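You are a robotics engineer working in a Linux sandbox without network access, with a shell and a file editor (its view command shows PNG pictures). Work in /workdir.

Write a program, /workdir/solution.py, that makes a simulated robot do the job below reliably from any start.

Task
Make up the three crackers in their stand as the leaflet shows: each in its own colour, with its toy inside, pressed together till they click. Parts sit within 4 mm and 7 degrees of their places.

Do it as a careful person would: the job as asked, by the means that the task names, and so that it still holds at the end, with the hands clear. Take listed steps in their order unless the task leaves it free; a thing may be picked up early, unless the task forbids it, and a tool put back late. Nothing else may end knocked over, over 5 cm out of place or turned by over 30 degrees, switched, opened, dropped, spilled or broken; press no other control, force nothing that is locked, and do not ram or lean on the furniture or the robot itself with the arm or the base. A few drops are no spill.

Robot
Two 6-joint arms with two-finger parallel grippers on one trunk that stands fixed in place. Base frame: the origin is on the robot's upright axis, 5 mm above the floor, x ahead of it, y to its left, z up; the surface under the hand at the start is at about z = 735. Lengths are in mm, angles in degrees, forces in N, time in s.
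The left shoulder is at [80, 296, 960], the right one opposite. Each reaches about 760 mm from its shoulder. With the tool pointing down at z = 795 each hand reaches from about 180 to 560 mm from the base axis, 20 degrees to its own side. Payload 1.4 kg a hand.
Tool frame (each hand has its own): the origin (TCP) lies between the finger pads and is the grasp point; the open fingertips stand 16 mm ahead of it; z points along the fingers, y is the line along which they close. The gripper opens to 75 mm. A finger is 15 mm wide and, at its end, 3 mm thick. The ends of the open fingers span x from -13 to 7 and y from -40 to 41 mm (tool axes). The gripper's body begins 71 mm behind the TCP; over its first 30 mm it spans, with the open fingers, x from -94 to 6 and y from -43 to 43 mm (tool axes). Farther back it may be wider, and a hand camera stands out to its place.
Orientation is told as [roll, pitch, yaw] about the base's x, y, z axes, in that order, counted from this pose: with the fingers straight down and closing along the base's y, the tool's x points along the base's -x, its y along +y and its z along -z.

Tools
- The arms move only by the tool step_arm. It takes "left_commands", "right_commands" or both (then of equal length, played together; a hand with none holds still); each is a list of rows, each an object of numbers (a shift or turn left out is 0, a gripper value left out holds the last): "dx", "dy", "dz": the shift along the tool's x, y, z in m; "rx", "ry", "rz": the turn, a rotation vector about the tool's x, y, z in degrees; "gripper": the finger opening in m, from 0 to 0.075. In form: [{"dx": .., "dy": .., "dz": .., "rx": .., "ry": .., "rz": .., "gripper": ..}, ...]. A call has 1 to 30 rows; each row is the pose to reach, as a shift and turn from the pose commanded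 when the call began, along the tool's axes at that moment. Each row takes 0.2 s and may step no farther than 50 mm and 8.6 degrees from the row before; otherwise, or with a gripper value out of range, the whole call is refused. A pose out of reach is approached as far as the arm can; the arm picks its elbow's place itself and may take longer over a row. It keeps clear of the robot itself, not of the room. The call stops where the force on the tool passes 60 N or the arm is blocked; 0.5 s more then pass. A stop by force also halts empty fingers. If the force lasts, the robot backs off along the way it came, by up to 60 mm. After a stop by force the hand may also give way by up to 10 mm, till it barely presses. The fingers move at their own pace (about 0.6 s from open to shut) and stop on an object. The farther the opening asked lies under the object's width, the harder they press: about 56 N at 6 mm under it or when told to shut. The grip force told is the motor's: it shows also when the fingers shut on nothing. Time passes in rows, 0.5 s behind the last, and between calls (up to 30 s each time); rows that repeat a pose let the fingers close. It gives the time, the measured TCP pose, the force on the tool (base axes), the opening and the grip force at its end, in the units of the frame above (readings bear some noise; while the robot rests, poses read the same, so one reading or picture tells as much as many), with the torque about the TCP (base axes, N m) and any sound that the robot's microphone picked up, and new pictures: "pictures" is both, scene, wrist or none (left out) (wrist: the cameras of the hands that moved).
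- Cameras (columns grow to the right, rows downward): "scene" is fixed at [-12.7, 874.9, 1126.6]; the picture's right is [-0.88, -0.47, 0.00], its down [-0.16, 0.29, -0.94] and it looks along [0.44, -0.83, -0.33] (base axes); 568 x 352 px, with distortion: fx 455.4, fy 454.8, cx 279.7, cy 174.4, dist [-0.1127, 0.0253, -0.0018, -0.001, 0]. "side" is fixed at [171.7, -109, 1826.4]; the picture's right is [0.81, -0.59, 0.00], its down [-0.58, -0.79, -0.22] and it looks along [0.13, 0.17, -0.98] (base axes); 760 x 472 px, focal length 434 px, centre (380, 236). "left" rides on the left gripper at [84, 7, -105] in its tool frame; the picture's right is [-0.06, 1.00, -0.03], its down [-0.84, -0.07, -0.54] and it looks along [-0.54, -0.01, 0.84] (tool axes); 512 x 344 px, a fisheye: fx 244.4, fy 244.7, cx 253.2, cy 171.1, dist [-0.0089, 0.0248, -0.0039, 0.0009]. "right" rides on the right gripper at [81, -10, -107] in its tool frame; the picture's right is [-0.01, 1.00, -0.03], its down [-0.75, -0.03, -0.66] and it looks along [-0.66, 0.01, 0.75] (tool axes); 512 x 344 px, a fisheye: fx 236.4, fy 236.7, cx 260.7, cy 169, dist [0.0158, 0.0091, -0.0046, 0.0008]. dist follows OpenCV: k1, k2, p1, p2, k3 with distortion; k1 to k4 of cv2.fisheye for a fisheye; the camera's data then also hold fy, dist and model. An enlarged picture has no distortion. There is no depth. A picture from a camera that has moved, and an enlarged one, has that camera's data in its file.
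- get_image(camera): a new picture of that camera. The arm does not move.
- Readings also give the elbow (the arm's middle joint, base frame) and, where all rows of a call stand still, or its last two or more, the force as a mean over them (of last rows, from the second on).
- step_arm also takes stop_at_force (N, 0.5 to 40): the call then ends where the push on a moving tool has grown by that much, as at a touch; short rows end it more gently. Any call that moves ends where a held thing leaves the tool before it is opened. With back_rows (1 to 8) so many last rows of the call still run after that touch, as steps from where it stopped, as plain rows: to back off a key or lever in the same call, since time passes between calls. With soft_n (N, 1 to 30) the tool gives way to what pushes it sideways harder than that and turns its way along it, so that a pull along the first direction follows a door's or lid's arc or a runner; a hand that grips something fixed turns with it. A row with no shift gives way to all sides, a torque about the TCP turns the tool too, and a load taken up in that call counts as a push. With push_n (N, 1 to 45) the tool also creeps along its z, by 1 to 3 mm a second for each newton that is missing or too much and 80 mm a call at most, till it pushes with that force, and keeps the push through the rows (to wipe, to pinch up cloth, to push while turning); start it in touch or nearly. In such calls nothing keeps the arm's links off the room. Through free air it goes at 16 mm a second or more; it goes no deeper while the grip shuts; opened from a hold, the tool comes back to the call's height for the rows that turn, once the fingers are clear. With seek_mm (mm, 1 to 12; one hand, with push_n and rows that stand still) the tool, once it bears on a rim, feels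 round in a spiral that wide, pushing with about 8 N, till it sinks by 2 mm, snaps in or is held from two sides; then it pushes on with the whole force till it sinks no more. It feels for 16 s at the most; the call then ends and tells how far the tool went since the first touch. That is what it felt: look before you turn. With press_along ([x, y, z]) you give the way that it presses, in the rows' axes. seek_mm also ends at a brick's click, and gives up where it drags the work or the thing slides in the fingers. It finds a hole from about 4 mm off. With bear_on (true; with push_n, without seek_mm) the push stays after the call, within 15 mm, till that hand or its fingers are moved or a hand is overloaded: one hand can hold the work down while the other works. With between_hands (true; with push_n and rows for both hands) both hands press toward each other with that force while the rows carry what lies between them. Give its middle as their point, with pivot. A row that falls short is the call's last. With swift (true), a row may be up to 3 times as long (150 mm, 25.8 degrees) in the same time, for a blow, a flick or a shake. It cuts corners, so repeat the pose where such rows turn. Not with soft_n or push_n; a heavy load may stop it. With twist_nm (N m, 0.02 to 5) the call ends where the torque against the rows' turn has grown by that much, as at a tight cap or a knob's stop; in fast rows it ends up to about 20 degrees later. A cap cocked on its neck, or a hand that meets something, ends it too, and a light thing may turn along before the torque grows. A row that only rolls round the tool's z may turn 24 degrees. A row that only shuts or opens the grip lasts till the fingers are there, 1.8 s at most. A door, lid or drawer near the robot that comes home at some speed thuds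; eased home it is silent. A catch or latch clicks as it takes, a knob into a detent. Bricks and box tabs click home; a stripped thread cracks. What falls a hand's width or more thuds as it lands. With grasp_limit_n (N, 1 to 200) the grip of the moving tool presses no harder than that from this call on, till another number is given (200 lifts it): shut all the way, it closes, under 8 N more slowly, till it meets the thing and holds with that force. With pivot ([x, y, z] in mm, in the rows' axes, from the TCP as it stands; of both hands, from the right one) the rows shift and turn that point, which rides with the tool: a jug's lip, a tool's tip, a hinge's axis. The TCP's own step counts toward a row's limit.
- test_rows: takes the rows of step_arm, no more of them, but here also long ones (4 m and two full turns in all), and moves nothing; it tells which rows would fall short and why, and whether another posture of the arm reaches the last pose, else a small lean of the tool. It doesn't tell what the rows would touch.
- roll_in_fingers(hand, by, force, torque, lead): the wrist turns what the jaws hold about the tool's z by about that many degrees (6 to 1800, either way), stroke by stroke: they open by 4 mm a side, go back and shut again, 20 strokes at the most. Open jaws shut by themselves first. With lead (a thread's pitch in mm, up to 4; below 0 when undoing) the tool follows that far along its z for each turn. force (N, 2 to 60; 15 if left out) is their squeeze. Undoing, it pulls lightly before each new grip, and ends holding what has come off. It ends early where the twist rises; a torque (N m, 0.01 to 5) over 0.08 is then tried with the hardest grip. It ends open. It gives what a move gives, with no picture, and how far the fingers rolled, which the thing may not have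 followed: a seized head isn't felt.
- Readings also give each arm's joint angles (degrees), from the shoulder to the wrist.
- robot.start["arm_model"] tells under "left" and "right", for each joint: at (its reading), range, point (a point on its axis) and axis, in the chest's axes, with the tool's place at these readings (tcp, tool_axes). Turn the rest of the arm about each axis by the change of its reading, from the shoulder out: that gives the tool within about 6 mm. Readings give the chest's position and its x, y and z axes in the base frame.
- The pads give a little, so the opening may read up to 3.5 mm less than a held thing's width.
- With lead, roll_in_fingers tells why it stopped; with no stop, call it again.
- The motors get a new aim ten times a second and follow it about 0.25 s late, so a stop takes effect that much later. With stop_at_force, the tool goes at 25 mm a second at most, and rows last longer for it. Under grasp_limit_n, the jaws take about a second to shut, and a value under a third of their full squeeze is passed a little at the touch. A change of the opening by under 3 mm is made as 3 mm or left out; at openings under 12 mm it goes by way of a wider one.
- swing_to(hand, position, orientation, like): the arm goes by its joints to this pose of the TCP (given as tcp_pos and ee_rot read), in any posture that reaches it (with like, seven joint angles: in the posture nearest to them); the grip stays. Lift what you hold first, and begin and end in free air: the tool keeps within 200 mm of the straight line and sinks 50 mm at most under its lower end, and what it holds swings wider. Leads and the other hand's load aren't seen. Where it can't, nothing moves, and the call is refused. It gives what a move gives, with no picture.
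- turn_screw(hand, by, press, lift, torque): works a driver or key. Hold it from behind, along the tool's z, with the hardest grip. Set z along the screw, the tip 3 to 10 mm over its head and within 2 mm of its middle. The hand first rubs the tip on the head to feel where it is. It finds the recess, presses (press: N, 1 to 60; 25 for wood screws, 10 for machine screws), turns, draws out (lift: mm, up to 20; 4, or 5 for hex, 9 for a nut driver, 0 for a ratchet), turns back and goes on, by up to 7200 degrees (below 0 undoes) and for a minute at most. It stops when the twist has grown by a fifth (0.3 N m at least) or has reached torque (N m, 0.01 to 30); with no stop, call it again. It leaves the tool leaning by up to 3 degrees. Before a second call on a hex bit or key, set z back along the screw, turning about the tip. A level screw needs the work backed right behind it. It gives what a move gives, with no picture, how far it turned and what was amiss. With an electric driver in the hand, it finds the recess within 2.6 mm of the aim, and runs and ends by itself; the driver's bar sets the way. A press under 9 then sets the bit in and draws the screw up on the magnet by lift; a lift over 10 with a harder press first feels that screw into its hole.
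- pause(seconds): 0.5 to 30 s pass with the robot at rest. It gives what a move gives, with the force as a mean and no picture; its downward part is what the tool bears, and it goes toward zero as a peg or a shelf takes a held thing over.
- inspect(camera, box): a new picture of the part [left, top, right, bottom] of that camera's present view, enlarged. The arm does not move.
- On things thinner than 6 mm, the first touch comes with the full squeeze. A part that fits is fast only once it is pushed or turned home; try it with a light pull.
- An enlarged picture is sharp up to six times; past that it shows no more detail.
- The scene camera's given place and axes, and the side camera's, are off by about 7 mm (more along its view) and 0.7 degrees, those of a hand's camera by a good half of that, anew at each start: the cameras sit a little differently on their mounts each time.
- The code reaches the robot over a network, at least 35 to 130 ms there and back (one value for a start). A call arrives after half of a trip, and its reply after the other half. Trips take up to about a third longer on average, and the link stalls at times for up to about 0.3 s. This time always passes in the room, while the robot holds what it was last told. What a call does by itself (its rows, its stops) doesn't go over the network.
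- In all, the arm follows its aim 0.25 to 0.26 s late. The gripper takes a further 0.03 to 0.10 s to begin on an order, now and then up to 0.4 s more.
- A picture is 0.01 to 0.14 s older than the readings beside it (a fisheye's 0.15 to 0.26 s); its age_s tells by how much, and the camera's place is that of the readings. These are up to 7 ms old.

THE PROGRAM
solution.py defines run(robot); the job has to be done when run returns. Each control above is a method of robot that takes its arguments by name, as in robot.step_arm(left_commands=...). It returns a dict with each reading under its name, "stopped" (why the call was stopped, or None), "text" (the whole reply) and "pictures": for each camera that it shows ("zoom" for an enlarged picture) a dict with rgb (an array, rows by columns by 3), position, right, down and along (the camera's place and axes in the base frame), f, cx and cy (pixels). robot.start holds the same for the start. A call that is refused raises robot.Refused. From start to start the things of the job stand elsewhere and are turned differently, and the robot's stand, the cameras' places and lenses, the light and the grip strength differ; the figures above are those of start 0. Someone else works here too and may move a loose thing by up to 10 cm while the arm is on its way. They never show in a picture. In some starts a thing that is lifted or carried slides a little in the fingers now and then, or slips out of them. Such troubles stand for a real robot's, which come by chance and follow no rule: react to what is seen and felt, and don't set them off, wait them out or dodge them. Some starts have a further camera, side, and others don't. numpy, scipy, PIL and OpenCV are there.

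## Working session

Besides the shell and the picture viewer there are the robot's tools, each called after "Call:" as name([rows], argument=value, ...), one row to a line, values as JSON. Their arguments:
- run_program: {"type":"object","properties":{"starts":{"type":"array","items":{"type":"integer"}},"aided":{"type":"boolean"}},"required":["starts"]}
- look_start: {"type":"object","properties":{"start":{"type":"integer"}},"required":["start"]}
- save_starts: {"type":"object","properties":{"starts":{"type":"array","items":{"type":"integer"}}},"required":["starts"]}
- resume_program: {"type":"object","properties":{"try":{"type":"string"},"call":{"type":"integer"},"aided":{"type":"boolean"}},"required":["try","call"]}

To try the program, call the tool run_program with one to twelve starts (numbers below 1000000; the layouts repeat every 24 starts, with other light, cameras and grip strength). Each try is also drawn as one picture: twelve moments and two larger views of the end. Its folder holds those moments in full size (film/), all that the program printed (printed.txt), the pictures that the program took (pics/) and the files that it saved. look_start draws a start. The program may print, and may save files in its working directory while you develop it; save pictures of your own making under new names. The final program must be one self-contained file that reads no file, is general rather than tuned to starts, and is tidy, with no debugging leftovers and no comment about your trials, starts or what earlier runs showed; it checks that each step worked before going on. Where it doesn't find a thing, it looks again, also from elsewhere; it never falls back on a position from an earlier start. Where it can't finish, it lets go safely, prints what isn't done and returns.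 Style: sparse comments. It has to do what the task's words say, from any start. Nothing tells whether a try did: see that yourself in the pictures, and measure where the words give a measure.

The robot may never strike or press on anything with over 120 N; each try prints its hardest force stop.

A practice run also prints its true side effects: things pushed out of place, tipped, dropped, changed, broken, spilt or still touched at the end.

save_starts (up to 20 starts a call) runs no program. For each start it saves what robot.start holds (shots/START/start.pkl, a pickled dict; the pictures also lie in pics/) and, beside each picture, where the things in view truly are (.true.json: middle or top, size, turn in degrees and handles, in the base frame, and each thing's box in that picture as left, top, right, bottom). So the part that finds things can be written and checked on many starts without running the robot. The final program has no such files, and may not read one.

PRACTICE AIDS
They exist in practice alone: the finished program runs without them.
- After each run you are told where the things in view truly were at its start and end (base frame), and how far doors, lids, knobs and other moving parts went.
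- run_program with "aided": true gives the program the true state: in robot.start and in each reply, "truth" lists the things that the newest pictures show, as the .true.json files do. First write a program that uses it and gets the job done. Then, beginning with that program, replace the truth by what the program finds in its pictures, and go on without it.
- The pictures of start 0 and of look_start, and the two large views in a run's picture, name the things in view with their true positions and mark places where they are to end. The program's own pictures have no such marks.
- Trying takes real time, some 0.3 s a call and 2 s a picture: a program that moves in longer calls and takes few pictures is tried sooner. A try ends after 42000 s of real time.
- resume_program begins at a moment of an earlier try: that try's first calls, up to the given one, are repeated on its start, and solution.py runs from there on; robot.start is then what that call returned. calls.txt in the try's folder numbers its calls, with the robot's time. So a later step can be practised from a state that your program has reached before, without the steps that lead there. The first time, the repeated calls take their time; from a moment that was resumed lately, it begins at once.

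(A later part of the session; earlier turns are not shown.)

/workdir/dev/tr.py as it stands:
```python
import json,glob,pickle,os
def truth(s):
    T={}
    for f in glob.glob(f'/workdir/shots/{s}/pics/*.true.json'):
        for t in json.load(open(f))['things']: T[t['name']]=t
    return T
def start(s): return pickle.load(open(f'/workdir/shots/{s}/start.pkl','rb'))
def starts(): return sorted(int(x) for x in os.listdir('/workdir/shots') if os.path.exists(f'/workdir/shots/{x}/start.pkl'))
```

Call:
run_program(starts=[258,259,260,261,262,263,264,265,266,267,268,269])

```text
start 258: the program ran to its end; ended at 1705 s after 1113 calls; force stops 0; side effects: none; picture: runs/037_start258/film.png
truly, at the start (base frame, mm): cracker stand middle [565.0, -52.0, 752.0], turned -92.0 degrees; red cracker foot middle [515.0, 146.0, 776.0], turned -46.0 degrees; wooden die middle [491.0, -291.0, 752.0], turned 133.0 degrees; green cracker foot middle [649.0, -16.0, 776.0], turned 150.0 degrees; little brass bell middle [549.0, -300.0, 756.0], turned -150.0 degrees; blue cracker foot middle [427.0, -129.0, 776.0], turned -118.0 degrees; toy toadstool middle [491.0, -431.0, 747.0], turned 27.0 degrees; red cracker tube middle [374.0, 171.0, 764.0], turned -43.0 degrees; red cracker crown middle [416.0, -334.0, 765.0], turned -150.0 degrees; green cracker tube middle [564.0, 215.0, 764.0], turned -109.0 degrees; green cracker crown middle [560.0, -213.0, 765.0], turned 88.0 degrees; blue cracker tube middle [423.0, -57.0, 764.0], turned 42.0 degrees; blue cracker crown middle [562.0, -420.0, 761.0], turned -74.0 degrees; cracker board middle [518.0, -52.0, 737.0], turned -89.0 degrees
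truly, at the end (base frame, mm): cracker stand middle [565.0, -52.0, 752.0], turned -92.0 degrees; red cracker foot middle [576.0, 40.0, 784.0], turned -37.0 degrees; wooden die middle [575.0, 39.0, 830.0], turned -90.0 degrees; green cracker foot middle [571.0, -53.0, 784.0], turned 178.0 degrees; little brass bell middle [572.0, -53.0, 834.0], turned -133.0 degrees; blue cracker foot middle [567.0, -146.0, 784.0], turned -141.0 degrees; toy toadstool middle [567.0, -145.0, 833.0], turned 104.0 degrees; red cracker tube middle [576.0, 40.0, 854.0], turned -5.0 degrees; red cracker crown middle [576.0, 40.0, 923.0], turned -130.0 degrees; green cracker tube middle [571.0, -53.0, 854.0], turned 90.0 degrees; green cracker crown middle [571.0, -53.0, 923.0], turned -160.0 degrees; blue cracker tube middle [567.0, -146.0, 854.0], turned 138.0 degrees; blue cracker crown middle [567.0, -146.0, 923.0], turned -153.0 degrees
All three crackers are made up.

start 259: the program ran to its end; ended at 1727 s after 1087 calls; force stops 0; side effects: none; picture: runs/037_start259/film.png
truly, at the start (base frame, mm): cracker stand middle [437.0, -70.0, 769.0], turned -103.0 degrees; red cracker foot middle [407.0, 177.0, 793.0], turned 159.0 degrees; wooden die middle [298.0, -266.0, 769.0], turned -56.0 degrees; green cracker foot middle [467.0, 98.0, 793.0], turned -77.0 degrees; little brass bell middle [432.0, -263.0, 773.0], turned 176.0 degrees; blue cracker foot middle [283.0, 56.0, 793.0], turned 89.0 degrees; toy toadstool middle [294.0, -393.0, 772.0], turned 141.0 degrees; red cracker tube middle [536.0, 253.0, 781.0], turned 72.0 degrees; red cracker crown middle [377.0, -235.0, 782.0], turned -72.0 degrees; green cracker tube middle [289.0, 312.0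, 781.0], turned -23.0 degrees; green cracker crown middle [219.0, -259.0, 782.0], turned 5.0 degrees; blue cracker tube middle [264.0, -52.0, 781.0], turned -67.0 degrees; blue cracker crown middle [323.0, -328.0, 782.0], turned -178.0 degrees; cracker board middle [363.0, -31.0, 754.0], turned -101.0 degrees; cracker leaflet middle [675.0, -131.0, 882.0], turned -96.0 degrees; brass candle cup middle [392.0, -580.0, 774.0], turned -100.0 degrees
truly, at the end (base frame, mm): cracker stand middle [437.0, -70.0, 769.0], turned -103.0 degrees; red cracker foot middle [464.0, 18.0, 801.0], turned 117.0 degrees; wooden die middle [465.0, 18.0, 846.0], turned -102.0 degrees; green cracker foot middle [443.0, -70.0, 801.0], turned -99.0 degrees; little brass bell middle [443.0, -71.0, 850.0], turned -57.0 degrees; blue cracker foot middle [421.0, -160.0, 801.0], turned 56.0 degrees; toy toadstool middle [422.0, -160.0, 849.0], turned -42.0 degrees; red cracker tube middle [464.0, 18.0, 869.0], turned -15.0 degrees; red cracker crown middle [464.0, 18.0, 937.0], turned 149.0 degrees; green cracker tube middle [443.0, -70.0, 869.0], turned 9.0 degrees; green cracker crown middle [443.0, -70.0, 937.0], turned -113.0 degrees; blue cracker tube middle [421.0, -160.0, 869.0], turned 16.0 degrees; blue cracker crown middle [421.0, -160.0, 937.0], turned -124.0 degrees; brass candle cup middle [392.0, -580.0, 774.0], turned -100.0 degrees; brass candle cup middle [378.0, -662.0, 774.0], turned -100.0 degrees; brass candle cup middle [460.0, -592.0, 774.0], turned -100.0 degrees
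Looking again: the green foot is not where it was.
All three crackers are made up.

start 260: the program ran to its end; ended at 1618 s after 1079 calls; force stops 0; side effects: none; picture: runs/037_start260/film.png
truly, at the start (base frame, mm): cracker stand middle [484.0, -53.0, 753.0], turned -104.0 degrees; red cracker foot middle [592.0, 285.0, 774.0], turned -99.0 degrees; wooden die middle [527.0, -268.0, 754.0], turned 75.0 degrees; green cracker foot middle [350.0, -31.0, 774.0], turned 108.0 degrees; little brass bell middle [311.0, -272.0, 757.0], turned -35.0 degrees; blue cracker foot middle [411.0, 285.0, 774.0], turned 7.0 degrees; toy toadstool middle [419.0, -311.0, 756.0], turned 8.0 degrees; red cracker tube middle [383.0, 36.0, 764.0], turned 89.0 degrees; red cracker crown middle [338.0, 157.0, 765.0], turned -172.0 degrees; green cracker tube middle [349.0, -409.0, 764.0], turned 178.0 degrees; green cracker crown middle [474.0, -442.0, 756.0], turned 75.0 degrees; blue cracker tube middle [335.0, 267.0, 764.0], turned 28.0 degrees; blue cracker crown middle [428.0, -225.0, 765.0], turned 178.0 degrees; cracker board middle [443.0, -63.0, 740.0], turned -93.0 degrees
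truly, at the end (base frame, mm): cracker stand middle [484.0, -52.0, 753.0], turned -104.0 degrees; red cracker foot middle [509.0, 25.0, 782.0], turned -153.0 degrees; wooden die middle [510.0, 22.0, 822.0], turned -103.0 degrees; green cracker foot middle [490.0, -54.0, 782.0], turned 35.0 degrees; little brass bell middle [492.0, -53.0, 825.0], turned 101.0 degrees; blue cracker foot middle [471.0, -132.0, 782.0], turned 3.0 degrees; toy toadstool middle [471.0, -133.0, 825.0], turned -146.0 degrees; red cracker tube middle [509.0, 25.0, 843.0], turned 78.0 degrees; red cracker crown middle [509.0, 25.0, 904.0], turned 116.0 degrees; green cracker tube middle [490.0, -54.0, 843.0], turned 57.0 degrees; green cracker crown middle [490.0, -54.0, 904.0], turned 158.0 degrees; blue cracker tube middle [471.0, -132.0, 843.0], turned 57.0 degrees; blue cracker crown middle [471.0, -132.0, 904.0], turned 126.0 degrees
All three crackers are made up.

start 261: the program ran to its end; ended at 1452 s after 882 calls; force stops 0; side effects: none; picture: runs/037_start261/film.png
truly, at the start (base frame, mm): cracker stand middle [326.0, -97.0, 763.0], turned 90.0 degrees; red cracker foot middle [481.0, -18.0, 785.0], turned 10.0 degrees; wooden die middle [302.0, -251.0, 764.0], turned -39.0 degrees; green cracker foot middle [449.0, 184.0, 785.0], turned -169.0 degrees; little brass bell middle [226.0, -224.0, 767.0], turned -32.0 degrees; blue cracker foot middle [446.0, -101.0, 785.0], turned -170.0 degrees; toy toadstool middle [281.0, -314.0, 766.0], turned -128.0 degrees; red cracker tube middle [254.0, 277.0, 775.0], turned 136.0 degrees; red cracker crown middle [230.0, -390.0, 775.0], turned 74.0 degrees; green cracker tube middle [326.0, 176.0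, 775.0], turned 138.0 degrees; green cracker crown middle [362.0, -361.0, 775.0], turned -91.0 degrees; blue cracker tube middle [473.0, 258.0, 775.0], turned 98.0 degrees; blue cracker crown middle [408.0, -506.0, 766.0], turned -80.0 degrees; cracker board middle [334.0, -87.0, 749.0], turned -95.0 degrees; cracker leaflet middle [640.0, -188.0, 878.0], turned -94.0 degrees; brass candle cup middle [393.0, -570.0, 769.0], turned -62.0 degrees
truly, at the end (base frame, mm): cracker stand middle [326.0, -98.0, 763.0], turned 90.0 degrees; red cracker foot middle [320.0, -182.0, 793.0], turned -60.0 degrees; wooden die middle [320.0, -182.0, 835.0], turned 89.0 degrees; green cracker foot middle [321.0, -98.0, 793.0], turned 171.0 degrees; little brass bell middle [322.0, -98.0, 838.0], turned -53.0 degrees; blue cracker foot middle [321.0, -14.0, 793.0], turned 132.0 degrees; toy toadstool middle [321.0, -14.0, 838.0], turned -119.0 degrees; red cracker tube middle [320.0, -182.0, 856.0], turned -25.0 degrees; red cracker crown middle [320.0, -182.0, 919.0], turned -130.0 degrees; green cracker tube middle [321.0, -98.0, 856.0], turned 31.0 degrees; green cracker crown middle [321.0, -98.0, 919.0], turned -158.0 degrees; blue cracker tube middle [321.0, -14.0, 856.0], turned 10.0 degrees; blue cracker crown middle [321.0, -14.0, 919.0], turned 115.0 degrees; brass candle cup middle [393.0, -570.0, 769.0], turned -62.0 degrees; brass candle cup middle [385.0, -681.0, 769.0], turned -73.0 degrees; brass candle cup middle [507.0, -585.0, 769.0], turned -88.0 degrees
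All three crackers are made up.

start 262: the program ran to its end; ended at 1702 s after 1059 calls; force stops 0; side effects: none; picture: runs/037_start262/film.png
truly, at the start (base frame, mm): cracker stand middle [409.0, -26.0, 751.0], turned -77.0 degrees; red cracker foot middle [271.0, 7.0, 774.0], turned 94.0 degrees; wooden die middle [401.0, -198.0, 752.0], turned -36.0 degrees; green cracker foot middle [508.0, -96.0, 774.0], turned -26.0 degrees; little brass bell middle [449.0, -220.0, 755.0], turned -79.0 degrees; blue cracker foot middle [370.0, 319.0, 774.0], turned -92.0 degrees; toy toadstool middle [360.0, -274.0, 755.0], turned -167.0 degrees; red cracker tube middle [326.0, 209.0, 763.0], turned -28.0 degrees; red cracker crown middle [287.0, -315.0, 764.0], turned -102.0 degrees; green cracker tube middle [492.0, 142.0, 763.0], turned -127.0 degrees; green cracker crown middle [403.0, -341.0, 764.0], turned -67.0 degrees; blue cracker tube middle [229.0, 324.0, 763.0], turned -163.0 degrees; blue cracker crown middle [452.0, -403.0, 764.0], turned -138.0 degrees; cracker board middle [371.0, -41.0, 737.0], turned -89.0 degrees; cracker leaflet middle [664.0, 58.0, 866.0], turned -89.0 degrees
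truly, at the end (base frame, mm): cracker stand middle [409.0, -26.0, 751.0], turned -77.0 degrees; red cracker foot middle [395.0, 60.0, 782.0], turned 118.0 degrees; wooden die middle [396.0, 61.0, 825.0], turned -76.0 degrees; green cracker foot middle [415.0, -24.0, 782.0], turned 27.0 degrees; little brass bell middle [416.0, -23.0, 829.0], turned -47.0 degrees; blue cracker foot middle [435.0, -109.0, 782.0], turned -79.0 degrees; toy toadstool middle [436.0, -109.0, 829.0], turned 26.0 degrees; red cracker tube middle [395.0, 60.0, 847.0], turned 14.0 degrees; red cracker crown middle [395.0, 60.0, 913.0], turned -115.0 degrees; green cracker tube middle [415.0, -24.0, 847.0], turned 109.0 degrees; green cracker crown middle [415.0, -24.0, 913.0], turned 144.0 degrees; blue cracker tube middle [435.0, -109.0, 847.0], turned 44.0 degrees; blue cracker crown middle [435.0, -109.0, 913.0], turned -95.0 degrees; brass candle cup middle [521.0, -554.0, 757.0], turned -89.0 degrees
Looking again: the green crown is not where it was.
All three crackers are made up.

start 263: the program ran to its end; ended at 1723 s after 1093 calls; force stops 0; side effects: none; picture: runs/037_start263/film.png
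truly, at the start (base frame, mm): cracker stand middle [450.0, -50.0, 764.0], turned 94.0 degrees; red cracker foot middle [367.0, 198.0, 786.0], turned -76.0 degrees; wooden die middle [333.0, -242.0, 764.0], turned -58.0 degrees; green cracker foot middle [279.0, 51.0, 786.0], turned 140.0 degrees; little brass bell middle [396.0, -232.0, 768.0], turned -136.0 degrees; blue cracker foot middle [450.0, 178.0, 786.0], turned 108.0 degrees; toy toadstool middle [561.0, -364.0, 757.0], turned 175.0 degrees; red cracker tube middle [508.0, 491.0, 767.0], turned 105.0 degrees; red cracker crown middle [465.0, -259.0, 776.0], turned 156.0 degrees; green cracker tube middle [312.0, 379.0, 775.0], turned -53.0 degrees; green cracker crown middle [244.0, -481.0, 767.0], turned 77.0 degrees; blue cracker tube middle [438.0, 333.0, 775.0], turned 113.0 degrees; blue cracker crown middle [260.0, -181.0, 776.0], turned 145.0 degrees; cracker board middle [386.0, 14.0, 750.0], turned -95.0 degrees; cracker leaflet middle [689.0, -49.0, 878.0], turned -91.0 degrees; brass candle cup middle [477.0, -515.0, 769.0], turned -90.0 degrees
truly, at the end (base frame, mm): cracker stand middle [451.0, -50.0, 764.0], turned 94.0 degrees; red cracker foot middle [451.0, -134.0, 794.0], turned -82.0 degrees; wooden die middle [451.0, -134.0, 835.0], turned 94.0 degrees; green cracker foot middle [445.0, -50.0, 794.0], turned -146.0 degrees; little brass bell middle [446.0, -51.0, 839.0], turned -103.0 degrees; blue cracker foot middle [439.0, 34.0, 794.0], turned 88.0 degrees; toy toadstool middle [439.0, 33.0, 838.0], turned -28.0 degrees; red cracker tube middle [451.0, -134.0, 857.0], turned 112.0 degrees; red cracker crown middle [451.0, -134.0, 919.0], turned 132.0 degrees; green cracker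 tube middle [445.0, -50.0, 857.0], turned 24.0 degrees; green cracker crown middle [445.0, -50.0, 919.0], turned -135.0 degrees; blue cracker tube middle [439.0, 34.0, 857.0], turned 79.0 degrees; blue cracker crown middle [439.0, 34.0, 919.0], turned -165.0 degrees; brass candle cup middle [477.0, -515.0, 769.0], turned -90.0 degrees; brass candle cup middle [473.0, -603.0, 769.0], turned -92.0 degrees
Looking again: the blue foot is not where it was.
All three crackers are made up.

start 264: the program ran to its end; ended at 3437 s after 1716 calls; force stops 0; side effects: cracker blue foot on the floor; cracker blue tube on the floor; picture: runs/037_start264/film.png
truly, at the start (base frame, mm): cracker stand middle [549.0, 174.0, 755.0], turned -116.0 degrees; red cracker foot middle [411.0, 362.0, 780.0], turned -139.0 degrees; wooden die middle [402.0, -299.0, 747.0], turned 138.0 degrees; green cracker foot middle [352.0, 46.0, 780.0], turned 146.0 degrees; little brass bell middle [583.0, -154.0, 759.0], turned -86.0 degrees; blue cracker foot middle [441.0, 460.0, 776.0], turned 128.0 degrees; toy toadstool middle [366.0, -109.0, 759.0], turned 127.0 degrees; red cracker tube middle [366.0, 249.0, 768.0], turned -4.0 degrees; red cracker crown middle [571.0, -214.0, 768.0], turned 142.0 degrees; green cracker tube middle [349.0, 458.0, 765.0], turned 168.0 degrees; green cracker crown middle [482.0, -129.0, 768.0], turned -9.0 degrees; blue cracker tube middle [324.0, 345.0, 767.0], turned -120.0 degrees; blue cracker crown middle [347.0, -54.0, 768.0], turned 177.0 degrees; cracker board middle [463.0, 86.0, 740.0], turned -90.0 degrees; brass candle cup middle [581.0, -436.0, 761.0], turned -93.0 degrees; brass candle cup middle [579.0,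 -525.0, 761.0], turned -93.0 degrees
truly, at the end (base frame, mm): cracker stand middle [549.0, 174.0, 755.0], turned -116.0 degrees; red cracker foot middle [596.0, 257.0, 788.0], turned 159.0 degrees; wooden die middle [598.0, 256.0, 835.0], turned -116.0 degrees; green cracker foot middle [662.0, 144.0, 760.0], turned -177.0 degrees; little brass bell middle [667.0, 63.0, 747.0], turned 9.0 degrees; blue cracker foot middle [460.0, 437.0, 20.0], turned -27.0 degrees; toy toadstool middle [347.0, 300.0, 757.0], turned -10.0 degrees; red cracker tube middle [596.0, 257.0, 859.0], turned 70.0 degrees; red cracker crown middle [571.0, -214.0, 768.0], turned 142.0 degrees; green cracker tube middle [666.0, 74.0, 759.0], turned -176.0 degrees; green cracker crown middle [671.0, 4.0, 759.0], turned -177.0 degrees; blue cracker tube middle [493.0, 499.0, 20.0], turned 153.0 degrees; blue cracker crown middle [354.0, -46.0, 768.0], turned 4.0 degrees
Looking again: the green foot is not where it was.
Looking again: the right arm was stopped: stopped in row 7 (right hand): the held thing left the tool; the commanded pose is now the measured one.
Looking again: a foot is nowhere to be seen.
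Looking again: a foot is nowhere to be seen.
Looking again: a foot is nowhere to be seen.
Looking again: the green foot is not where it was.
Giving up: the left arm was stopped: stopped in row 7 (left hand): the held thing left the tool; the commanded pose is now the measured one.
Not done: the green foot is not in place; the blue foot is not in place; the bell is not in place; the toadstool is not in place; the green tube is not in place; the blue tube is not in place; the red crown is not in place; the green crown is not in place; the blue crown is not in place.

start 265: the program ran to its end; ended at 1834 s after 1097 calls; force stops 0; side effects: none; picture: runs/037_start265/film.png
truly, at the start (base frame, mm): cracker stand middle [474.0, 64.0, 761.0], turned -118.0 degrees; red cracker foot middle [592.0, 62.0, 783.0], turned -142.0 degrees; wooden die middle [474.0, -276.0, 762.0], turned 38.0 degrees; green cracker foot middle [369.0, 146.0, 783.0], turned 99.0 degrees; little brass bell middle [501.0, -159.0, 765.0], turned -3.0 degrees; blue cracker foot middle [553.0, 300.0, 783.0], turned -69.0 degrees; toy toadstool middle [370.0, -292.0, 765.0], turned -136.0 degrees; red cracker tube middle [484.0, 332.0, 773.0], turned -174.0 degrees; red cracker crown middle [540.0, -177.0, 773.0], turned -48.0 degrees; green cracker tube middle [588.0, 379.0, 773.0], turned 133.0 degrees; green cracker crown middle [398.0, -241.0, 773.0], turned 68.0 degrees; blue cracker tube middle [518.0, 421.0, 764.0], turned -102.0 degrees; blue cracker crown middle [557.0, -249.0, 773.0], turned 159.0 degrees; cracker board middle [465.0, 38.0, 747.0], turned -96.0 degrees; beeswax candle middle [497.0, -474.0, 759.0], turned -79.0 degrees; brass candle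 cup middle [492.0, -551.0, 760.0], turned -93.0 degrees
truly, at the end (base frame, mm): cracker stand middle [474.0, 64.0, 761.0], turned -118.0 degrees; red cracker foot middle [519.0, 135.0, 791.0], turned -150.0 degrees; wooden die middle [520.0, 134.0, 832.0], turned -117.0 degrees; green cracker foot middle [479.0, 62.0, 791.0], turned 61.0 degrees; little brass bell middle [480.0, 61.0, 835.0], turned 88.0 degrees; blue cracker foot middle [439.0, -12.0, 791.0], turned -108.0 degrees; toy toadstool middle [439.0, -13.0, 835.0], turned 35.0 degrees; red cracker tube middle [519.0, 135.0, 853.0], turned 131.0 degrees; red cracker crown middle [519.0, 135.0, 915.0], turned -48.0 degrees; green cracker tube middle [479.0, 62.0, 853.0], turned -5.0 degrees; green cracker crown middle [479.0, 62.0, 915.0], turned -89.0 degrees; blue cracker tube middle [439.0, -12.0, 853.0], turned 111.0 degrees; blue cracker crown middle [439.0, -12.0, 915.0], turned -79.0 degrees; beeswax candle middle [497.0, -474.0, 759.0], turned -79.0 degrees; brass candle cup middle [492.0, -551.0, 760.0], turned -93.0 degrees
Looking again: the red tube is not where it was.
All three crackers are made up.

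start 266: the program ran to its end; ended at 1712 s after 1096 calls; force stops 0; side effects: none; picture: runs/037_start266/film.png
truly, at the start (base frame, mm): cracker stand middle [409.0, -60.0, 761.0], turned 172.0 degrees; red cracker foot middle [392.0, 178.0, 783.0], turned 166.0 degrees; wooden die middle [370.0, -149.0, 761.0], turned -8.0 degrees; green cracker foot middle [468.0, 366.0, 783.0], turned 113.0 degrees; little brass bell middle [469.0, -344.0, 765.0], turned 102.0 degrees; blue cracker foot middle [508.0, 122.0, 783.0], turned -118.0 degrees; toy toadstool middle [329.0, -209.0, 764.0], turned 36.0 degrees; red cracker tube middle [273.0, 242.0, 772.0], turned 94.0 degrees; red cracker crown middle [352.0, -375.0, 769.0], turned -90.0 degrees; green cracker tube middle [335.0, 20.0, 772.0], turned 72.0 degrees; green cracker crown middle [435.0, -210.0, 773.0], turned 6.0 degrees; blue cracker tube middle [255.0, 159.0, 772.0], turned -6.0 degrees; blue cracker crown middle [513.0, -268.0, 773.0], turned -2.0 degrees; cracker board middle [395.0, 4.0, 747.0], turned -85.0 degrees; cracker leaflet middle [711.0, 15.0, 875.0], turned -84.0 degrees; brass candle cup middle [462.0, -476.0, 761.0], turned -37.0 degrees
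truly, at the end (base frame, mm): cracker stand middle [409.0, -61.0, 761.0], turned 173.0 degrees; red cracker foot middle [494.0, -77.0, 791.0], turned -160.0 degrees; wooden die middle [492.0, -75.0, 833.0], turned 173.0 degrees; green cracker foot middle [409.0, -67.0, 791.0], turned 16.0 degrees; little brass bell middle [410.0, -65.0, 836.0], turned 146.0 degrees; blue cracker foot middle [324.0, -55.0, 791.0], turned -95.0 degrees; toy toadstool middle [324.0, -56.0, 836.0], turned 72.0 degrees; red cracker tube middle [494.0, -77.0, 855.0], turned 24.0 degrees; red cracker crown middle [494.0, -77.0, 918.0], turned -136.0 degrees; green cracker tube middle [409.0, -67.0, 855.0], turned 16.0 degrees; green cracker crown middle [409.0, -67.0, 918.0], turned -127.0 degrees; blue cracker tube middle [324.0, -55.0, 855.0], turned 28.0 degrees; blue cracker crown middle [324.0, -55.0, 918.0], turned -116.0 degrees; brass candle cup middle [462.0, -476.0, 761.0], turned -37.0 degrees
Looking again: the toadstool does not show in its place.
All three crackers are made up.

start 267: the program ran to its end; ended at 1528 s after 1039 calls; force stops 0; side effects: none; picture: runs/037_start267/film.png
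truly, at the start (base frame, mm): cracker stand middle [364.0, -49.0, 753.0], turned -168.0 degrees; red cracker foot middle [389.0, 323.0, 778.0], turned -178.0 degrees; wooden die middle [212.0, -346.0, 754.0], turned -130.0 degrees; green cracker foot middle [240.0, 255.0, 778.0], turned -180.0 degrees; little brass bell middle [442.0, -214.0, 758.0], turned -4.0 degrees; blue cracker foot middle [482.0, 87.0, 778.0], turned -60.0 degrees; toy toadstool middle [345.0, -341.0, 757.0], turned -106.0 degrees; red cracker tube middle [278.0, 76.0, 766.0], turned 132.0 degrees; red cracker crown middle [352.0, -211.0, 767.0], turned 46.0 degrees; green cracker tube middle [509.0, 290.0, 766.0], turned 19.0 degrees; green cracker crown middle [434.0, -391.0, 763.0], turned -16.0 degrees; blue cracker tube middle [379.0, 213.0, 766.0], turned 153.0 degrees; blue cracker crown middle [443.0, -296.0, 767.0], turned 64.0 degrees; cracker board middle [349.0, -7.0, 738.0], turned -95.0 degrees; cracker leaflet middle [676.0, 1.0, 867.0], turned -95.0 degrees; brass candle cup middle [412.0, -550.0, 760.0], turned -57.0 degrees
truly, at the end (base frame, mm): cracker stand middle [364.0, -49.0, 753.0], turned -168.0 degrees; red cracker foot middle [457.0, -35.0, 787.0], turned 83.0 degrees; wooden die middle [459.0, -34.0, 834.0], turned -169.0 degrees; green cracker foot middle [365.0, -55.0, 787.0], turned 53.0 degrees; little brass bell middle [366.0, -55.0, 837.0], turned 50.0 degrees; blue cracker foot middle [273.0, -76.0, 787.0], turned -167.0 degrees; toy toadstool middle [274.0, -76.0, 837.0], turned 156.0 degrees; red cracker tube middle [457.0, -35.0, 857.0], turned 72.0 degrees; red cracker crown middle [457.0, -35.0, 928.0], turned -127.0 degrees; green cracker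 tube middle [365.0, -55.0, 857.0], turned -36.0 degrees; green cracker crown middle [365.0, -55.0, 928.0], turned -122.0 degrees; blue cracker tube middle [273.0, -76.0, 857.0], turned -9.0 degrees; blue cracker crown middle [273.0, -76.0, 928.0], turned -116.0 degrees; beeswax candle middle [352.0, -591.0, 749.0], turned -111.0 degrees; brass candle cup middle [412.0, -550.0, 760.0], turned -57.0 degrees; brass candle cup middle [432.0, -607.0, 759.0], turned -121.0 degrees
All three crackers are made up.

start 268: the program ran to its end; ended at 1656 s after 1045 calls; force stops 0; side effects: none; picture: runs/037_start268/film.png
truly, at the start (base frame, mm): cracker stand middle [397.0, -14.0, 758.0], turned 32.0 degrees; red cracker foot middle [553.0, 147.0, 782.0], turned -71.0 degrees; wooden die middle [474.0, -134.0, 759.0], turned 171.0 degrees; green cracker foot middle [279.0, 130.0, 774.0], turned -141.0 degrees; little brass bell middle [426.0, -149.0, 762.0], turned -87.0 degrees; blue cracker foot middle [309.0, 274.0, 782.0], turned 136.0 degrees; toy toadstool middle [586.0, -213.0, 762.0], turned -69.0 degrees; red cracker tube middle [602.0, 362.0, 763.0], turned 148.0 degrees; red cracker crown middle [452.0, -222.0, 771.0], turned -113.0 degrees; green cracker tube middle [521.0, 239.0, 771.0], turned 70.0 degrees; green cracker crown middle [494.0, -381.0, 762.0], turned -73.0 degrees; blue cracker tube middle [345.0, 332.0, 771.0], turned -99.0 degrees; blue cracker crown middle [563.0, -353.0, 762.0], turned -88.0 degrees; cracker board middle [451.0, 45.0, 743.0], turned -84.0 degrees; beeswax candle middle [624.0, -415.0, 757.0], turned -91.0 degrees; cracker leaflet middle [725.0, 111.0, 872.0], turned -84.0 degrees
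truly, at the end (base frame, mm): cracker stand middle [397.0, -14.0, 758.0], turned 32.0 degrees; red cracker foot middle [316.0, -58.0, 791.0], turned -178.0 degrees; wooden die middle [317.0, -58.0, 836.0], turned 32.0 degrees; green cracker foot middle [395.0, -8.0, 791.0], turned -139.0 degrees; little brass bell middle [394.0, -9.0, 840.0], turned -125.0 degrees; blue cracker foot middle [473.0, 41.0, 791.0], turned 28.0 degrees; toy toadstool middle [474.0, 42.0, 840.0], turned -26.0 degrees; red cracker tube middle [316.0, -58.0, 860.0], turned -121.0 degrees; red cracker crown middle [316.0, -58.0, 929.0], turned -107.0 degrees; green cracker tube middle [395.0, -8.0, 860.0], turned 14.0 degrees; green cracker crown middle [395.0, -8.0, 929.0], turned -124.0 degrees; blue cracker tube middle [473.0, 41.0, 860.0], turned -4.0 degrees; blue cracker crown middle [473.0, 41.0, 929.0], turned 36.0 degrees
Looking again: a toy is nowhere to be seen.
All three crackers are made up.

start 269: the program ran to its end; ended at 1457 s after 945 calls; force stops 0; side effects: none; picture: runs/037_start269/film.png
truly, at the start (base frame, mm): cracker stand middle [509.0, -69.0, 766.0], turned -87.0 degrees; red cracker foot middle [350.0, -106.0, 788.0], turned 9.0 degrees; wooden die middle [545.0, -312.0, 766.0], turned -154.0 degrees; green cracker foot middle [668.0, 275.0, 780.0], turned -81.0 degrees; little brass bell middle [325.0, -252.0, 770.0], turned 175.0 degrees; blue cracker foot middle [608.0, 25.0, 788.0], turned 68.0 degrees; toy toadstool middle [394.0, -279.0, 769.0], turned -125.0 degrees; red cracker tube middle [332.0, 30.0, 775.0], turned -102.0 degrees; red cracker crown middle [331.0, -422.0, 778.0], turned -86.0 degrees; green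 cracker tube middle [483.0, 96.0, 778.0], turned -111.0 degrees; green cracker crown middle [480.0, -289.0, 778.0], turned -170.0 degrees; blue cracker tube middle [493.0, 250.0, 778.0], turned 127.0 degrees; blue cracker crown middle [503.0, -425.0, 778.0], turned -24.0 degrees; cracker board middle [469.0, -90.0, 752.0], turned -98.0 degrees; cracker leaflet middle [754.0, -213.0, 880.0], turned -103.0 degrees
truly, at the end (base frame, mm): cracker stand middle [509.0, -69.0, 766.0], turned -87.0 degrees; red cracker foot middle [510.0, 17.0, 796.0], turned -28.0 degrees; wooden die middle [511.0, 16.0, 839.0], turned -87.0 degrees; green cracker foot middle [515.0, -69.0, 796.0], turned -120.0 degrees; little brass bell middle [516.0, -69.0, 842.0], turned 127.0 degrees; blue cracker foot middle [519.0, -154.0, 796.0], turned 113.0 degrees; toy toadstool middle [522.0, -154.0, 842.0], turned -41.0 degrees; red cracker tube middle [510.0, 17.0, 860.0], turned -36.0 degrees; red cracker crown middle [510.0, 17.0, 925.0], turned 165.0 degrees; green cracker tube middle [515.0, -69.0, 860.0], turned 141.0 degrees; green cracker crown middle [515.0, -69.0, 925.0], turned 166.0 degrees; blue cracker tube middle [519.0, -154.0, 860.0], turned 84.0 degrees; blue cracker crown middle [519.0, -154.0, 925.0], turned 145.0 degrees; brass candle cup middle [530.0, -579.0, 773.0], turned -112.0 degrees
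All three crackers are made up.
```

View /workdir/runs/037_start264/film.png

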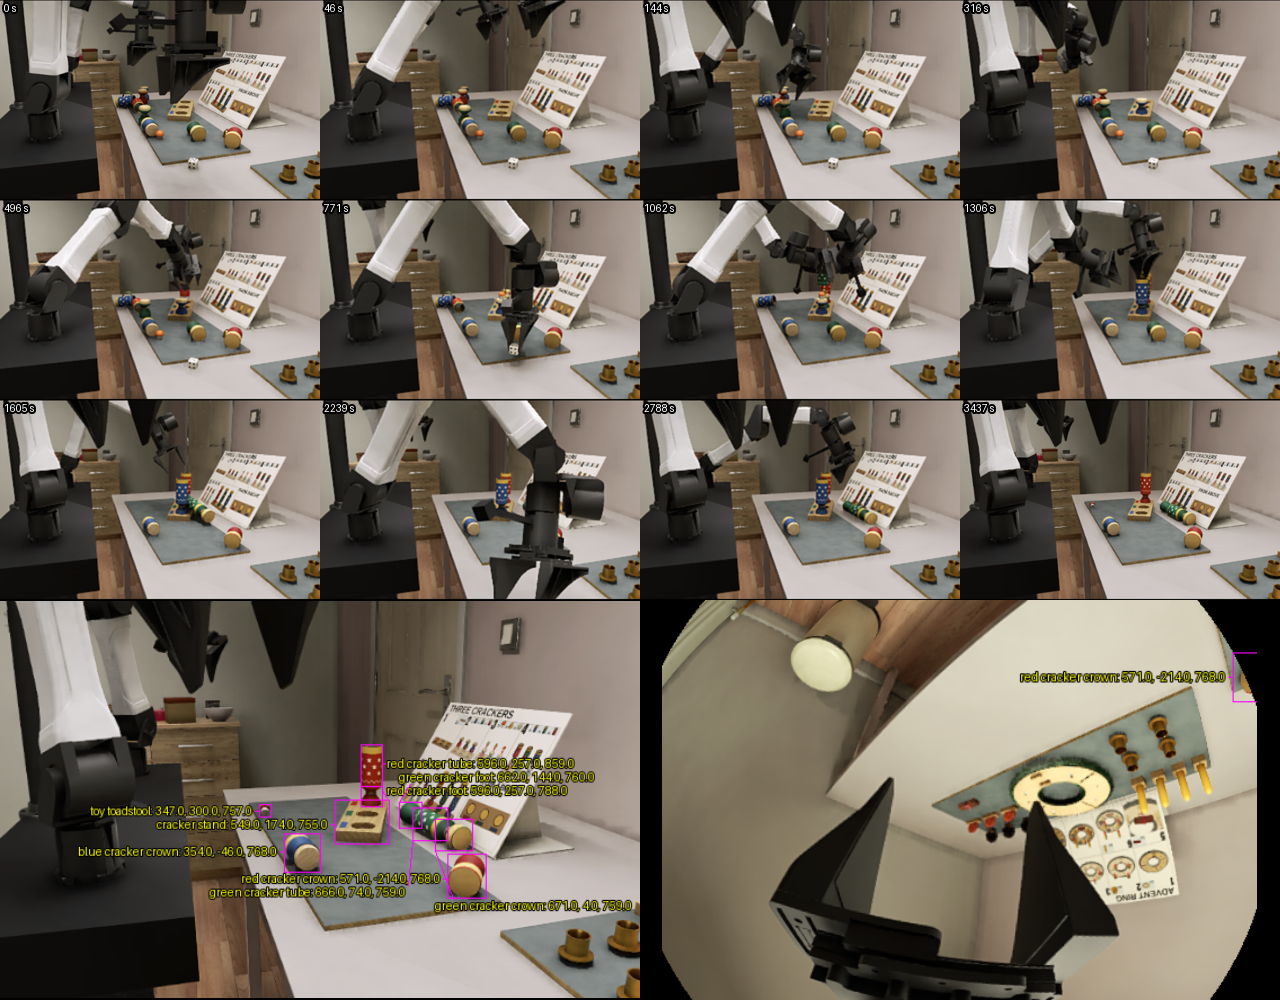

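```bash
cd /workdir; cat dev/pc.py dev/clean.py dev/peek.py; ls runs/037_start264/pics | wc -l
```

```text
"""pc.py RUN T0 T1 [step]: the program's pictures between two robot times"""
import sys,glob,cv2,numpy as np
run,t0,t1=sys.argv[1],float(sys.argv[2]),float(sys.argv[3]);st=int(sys.argv[4]) if len(sys.argv)>4 else 1
C=[l.split() for l in open(f'/workdir/runs/{run}/calls.txt') if 'inspect' in l]
P=sorted(glob.glob(f'/workdir/runs/{run}/pics/*_zoom.png'),key=lambda f:int(f.split('/')[-1].split('_')[0]))
S=[(c,p) for c,p in zip(C,P) if t0<=float(c[1])<=t1][::st];print(len(C),len(P),len(S));ims=[]
n=210 if len(S)>15 else 256 if len(S)>3 else 640 if len(S)<3 else 426;cols=1280//n
for c,p in S:
    im=cv2.resize(cv2.imread(p),(n,n),interpolation=cv2.INTER_AREA);cv2.putText(im,f'{c[0]} {c[1]}',(2,14),0,.5,(0,255,255),2);ims.append(im)
while len(ims)%cols:ims.append(0*ims[0])
cv2.imwrite('/workdir/view/m.png',np.vstack([np.hstack(ims[i:i+cols]) for i in range(0,len(ims),cols)]))
"""rebuild arms, room and wide photos of a clean run (needs shots/START)"""
import lib
from lib import *
import tr,json
class R0:
    def __init__(s,n):s.start=tr.start(n)
def load(run):
    n=int(run.split('start')[1]);cache=f'/tmp/clean_{run}.pkl'
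    C=[l.split() for l in open(f'/workdir/runs/{run}/calls.txt') if 'inspect' in l]
    Fs=sorted(glob.glob(f'/workdir/runs/{run}/pics/*_zoom.json'),key=lambda f:int(f.split('/')[-1].split('_')[0]))
    rb=R0(n);arms=[Arm(rb,h,set()) for h in SIDE];room=Room(arms)
    if os.path.exists(cache):room=pickle.load(open(cache,'rb'));arms=room.arms
    photos=[];last={}
    for c,f in zip(C,Fs):
        d=json.load(open(f));d['rgb']=cv2.imread(f[:-4]+'png')[:,:,::-1].copy();ph=Photo(d);ph.t=float(c[1]);best=[]
        for a in arms:
            R=ph.R@a.mount[0].T;q=joints_for(a.hand,R,ph.p-R@a.mount[1]);best.append((norm(ph.p-shoulder(a.hand))+1e4*np.isnan(q).any()-1e3*(abs(mirrored(a,SURVEY)-q).max(1).min()<5),a,q))
        _,a,ph.q=min(best,key=lambda b:b[0]) if 'camera' not in d else [b for b in best if b[1].hand==d['camera']][0]
        if np.isnan(ph.q).any():continue
        ph.slack=-np.sign(ph.q[0]-last.get(a.hand,-10 if a.hand=='left' else -20));last[a.hand]=ph.q[0]
        ph.arm,ph.gap=a,74.9;a.register(ph);ph.wide=ph.f<260 and ph.rgb.shape[:2]==(photos[0].rgb.shape[:2] if photos else ph.rgb.shape[:2]);photos.append(ph)
    if not os.path.exists(cache):
        P=photos[:18];points=calibrate(arms,P);room.leaflets=find_leaflets(points,room.floor);find(room,[STAND],P)
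        stand=room.things[STAND];room.size,room.floor=stand.size,stand.p[2]-stand.height/2
        room.mat,room.leaflets=find_mat(room,P),find_leaflets(points,room.floor)
        for a in arms:a.robot=None
        pickle.dump(room,open(cache,'wb'));return load(run)
    return room,photos
if __name__=='__main__':
    room,photos=load(sys.argv[1]);print(room.things[STAND].p,room.mat,room.floor,[round(p.t) for p in photos if p.wide])
import cv2
def run(robot):
    print(robot.start['text'][:900])
    for h in ('left','right'):
        r=robot.inspect(camera=h,box=[170,40,350,220]);cv2.imwrite(f'peek_{h}.png',r['pictures']['zoom']['rgb'][:,:,::-1])
    for t in r.get('truth') or []:
        if 'red' in t['name']:print(t['name'],t['centre'],t['size'],t['tilt'])
994
```

```bash
cd /workdir/dev && python pc.py 037_start264 1380 1600 && cp ../view/m.png ../view/a.png && python pc.py 037_start264 3150 3440 && cp ../view/m.png ../view/b.png
```

```text
493 493 37
493 493 25
```

View /workdir/view/a.png

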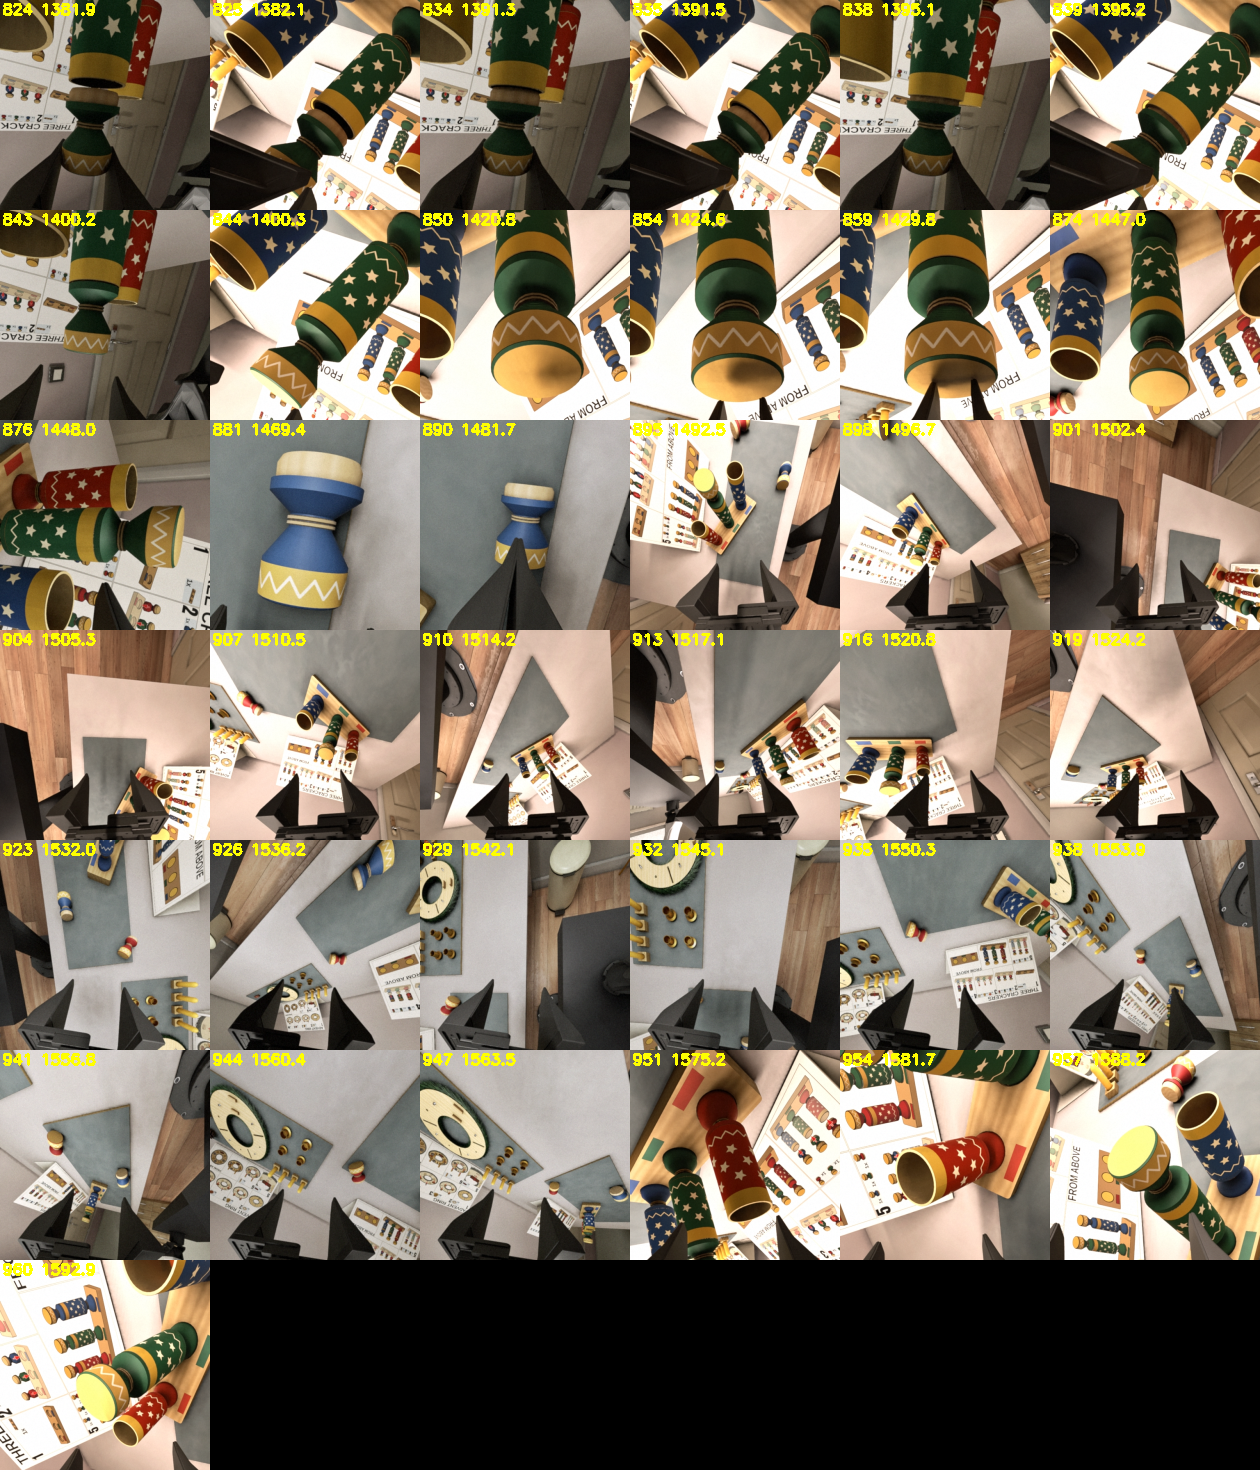

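Call:
save_starts(starts=[264])

```text
shots/264: start.pkl, pics/000_scene.true.json, pics/000_right.true.json, pics/000_left.true.json, pics/000_side.true.json
```

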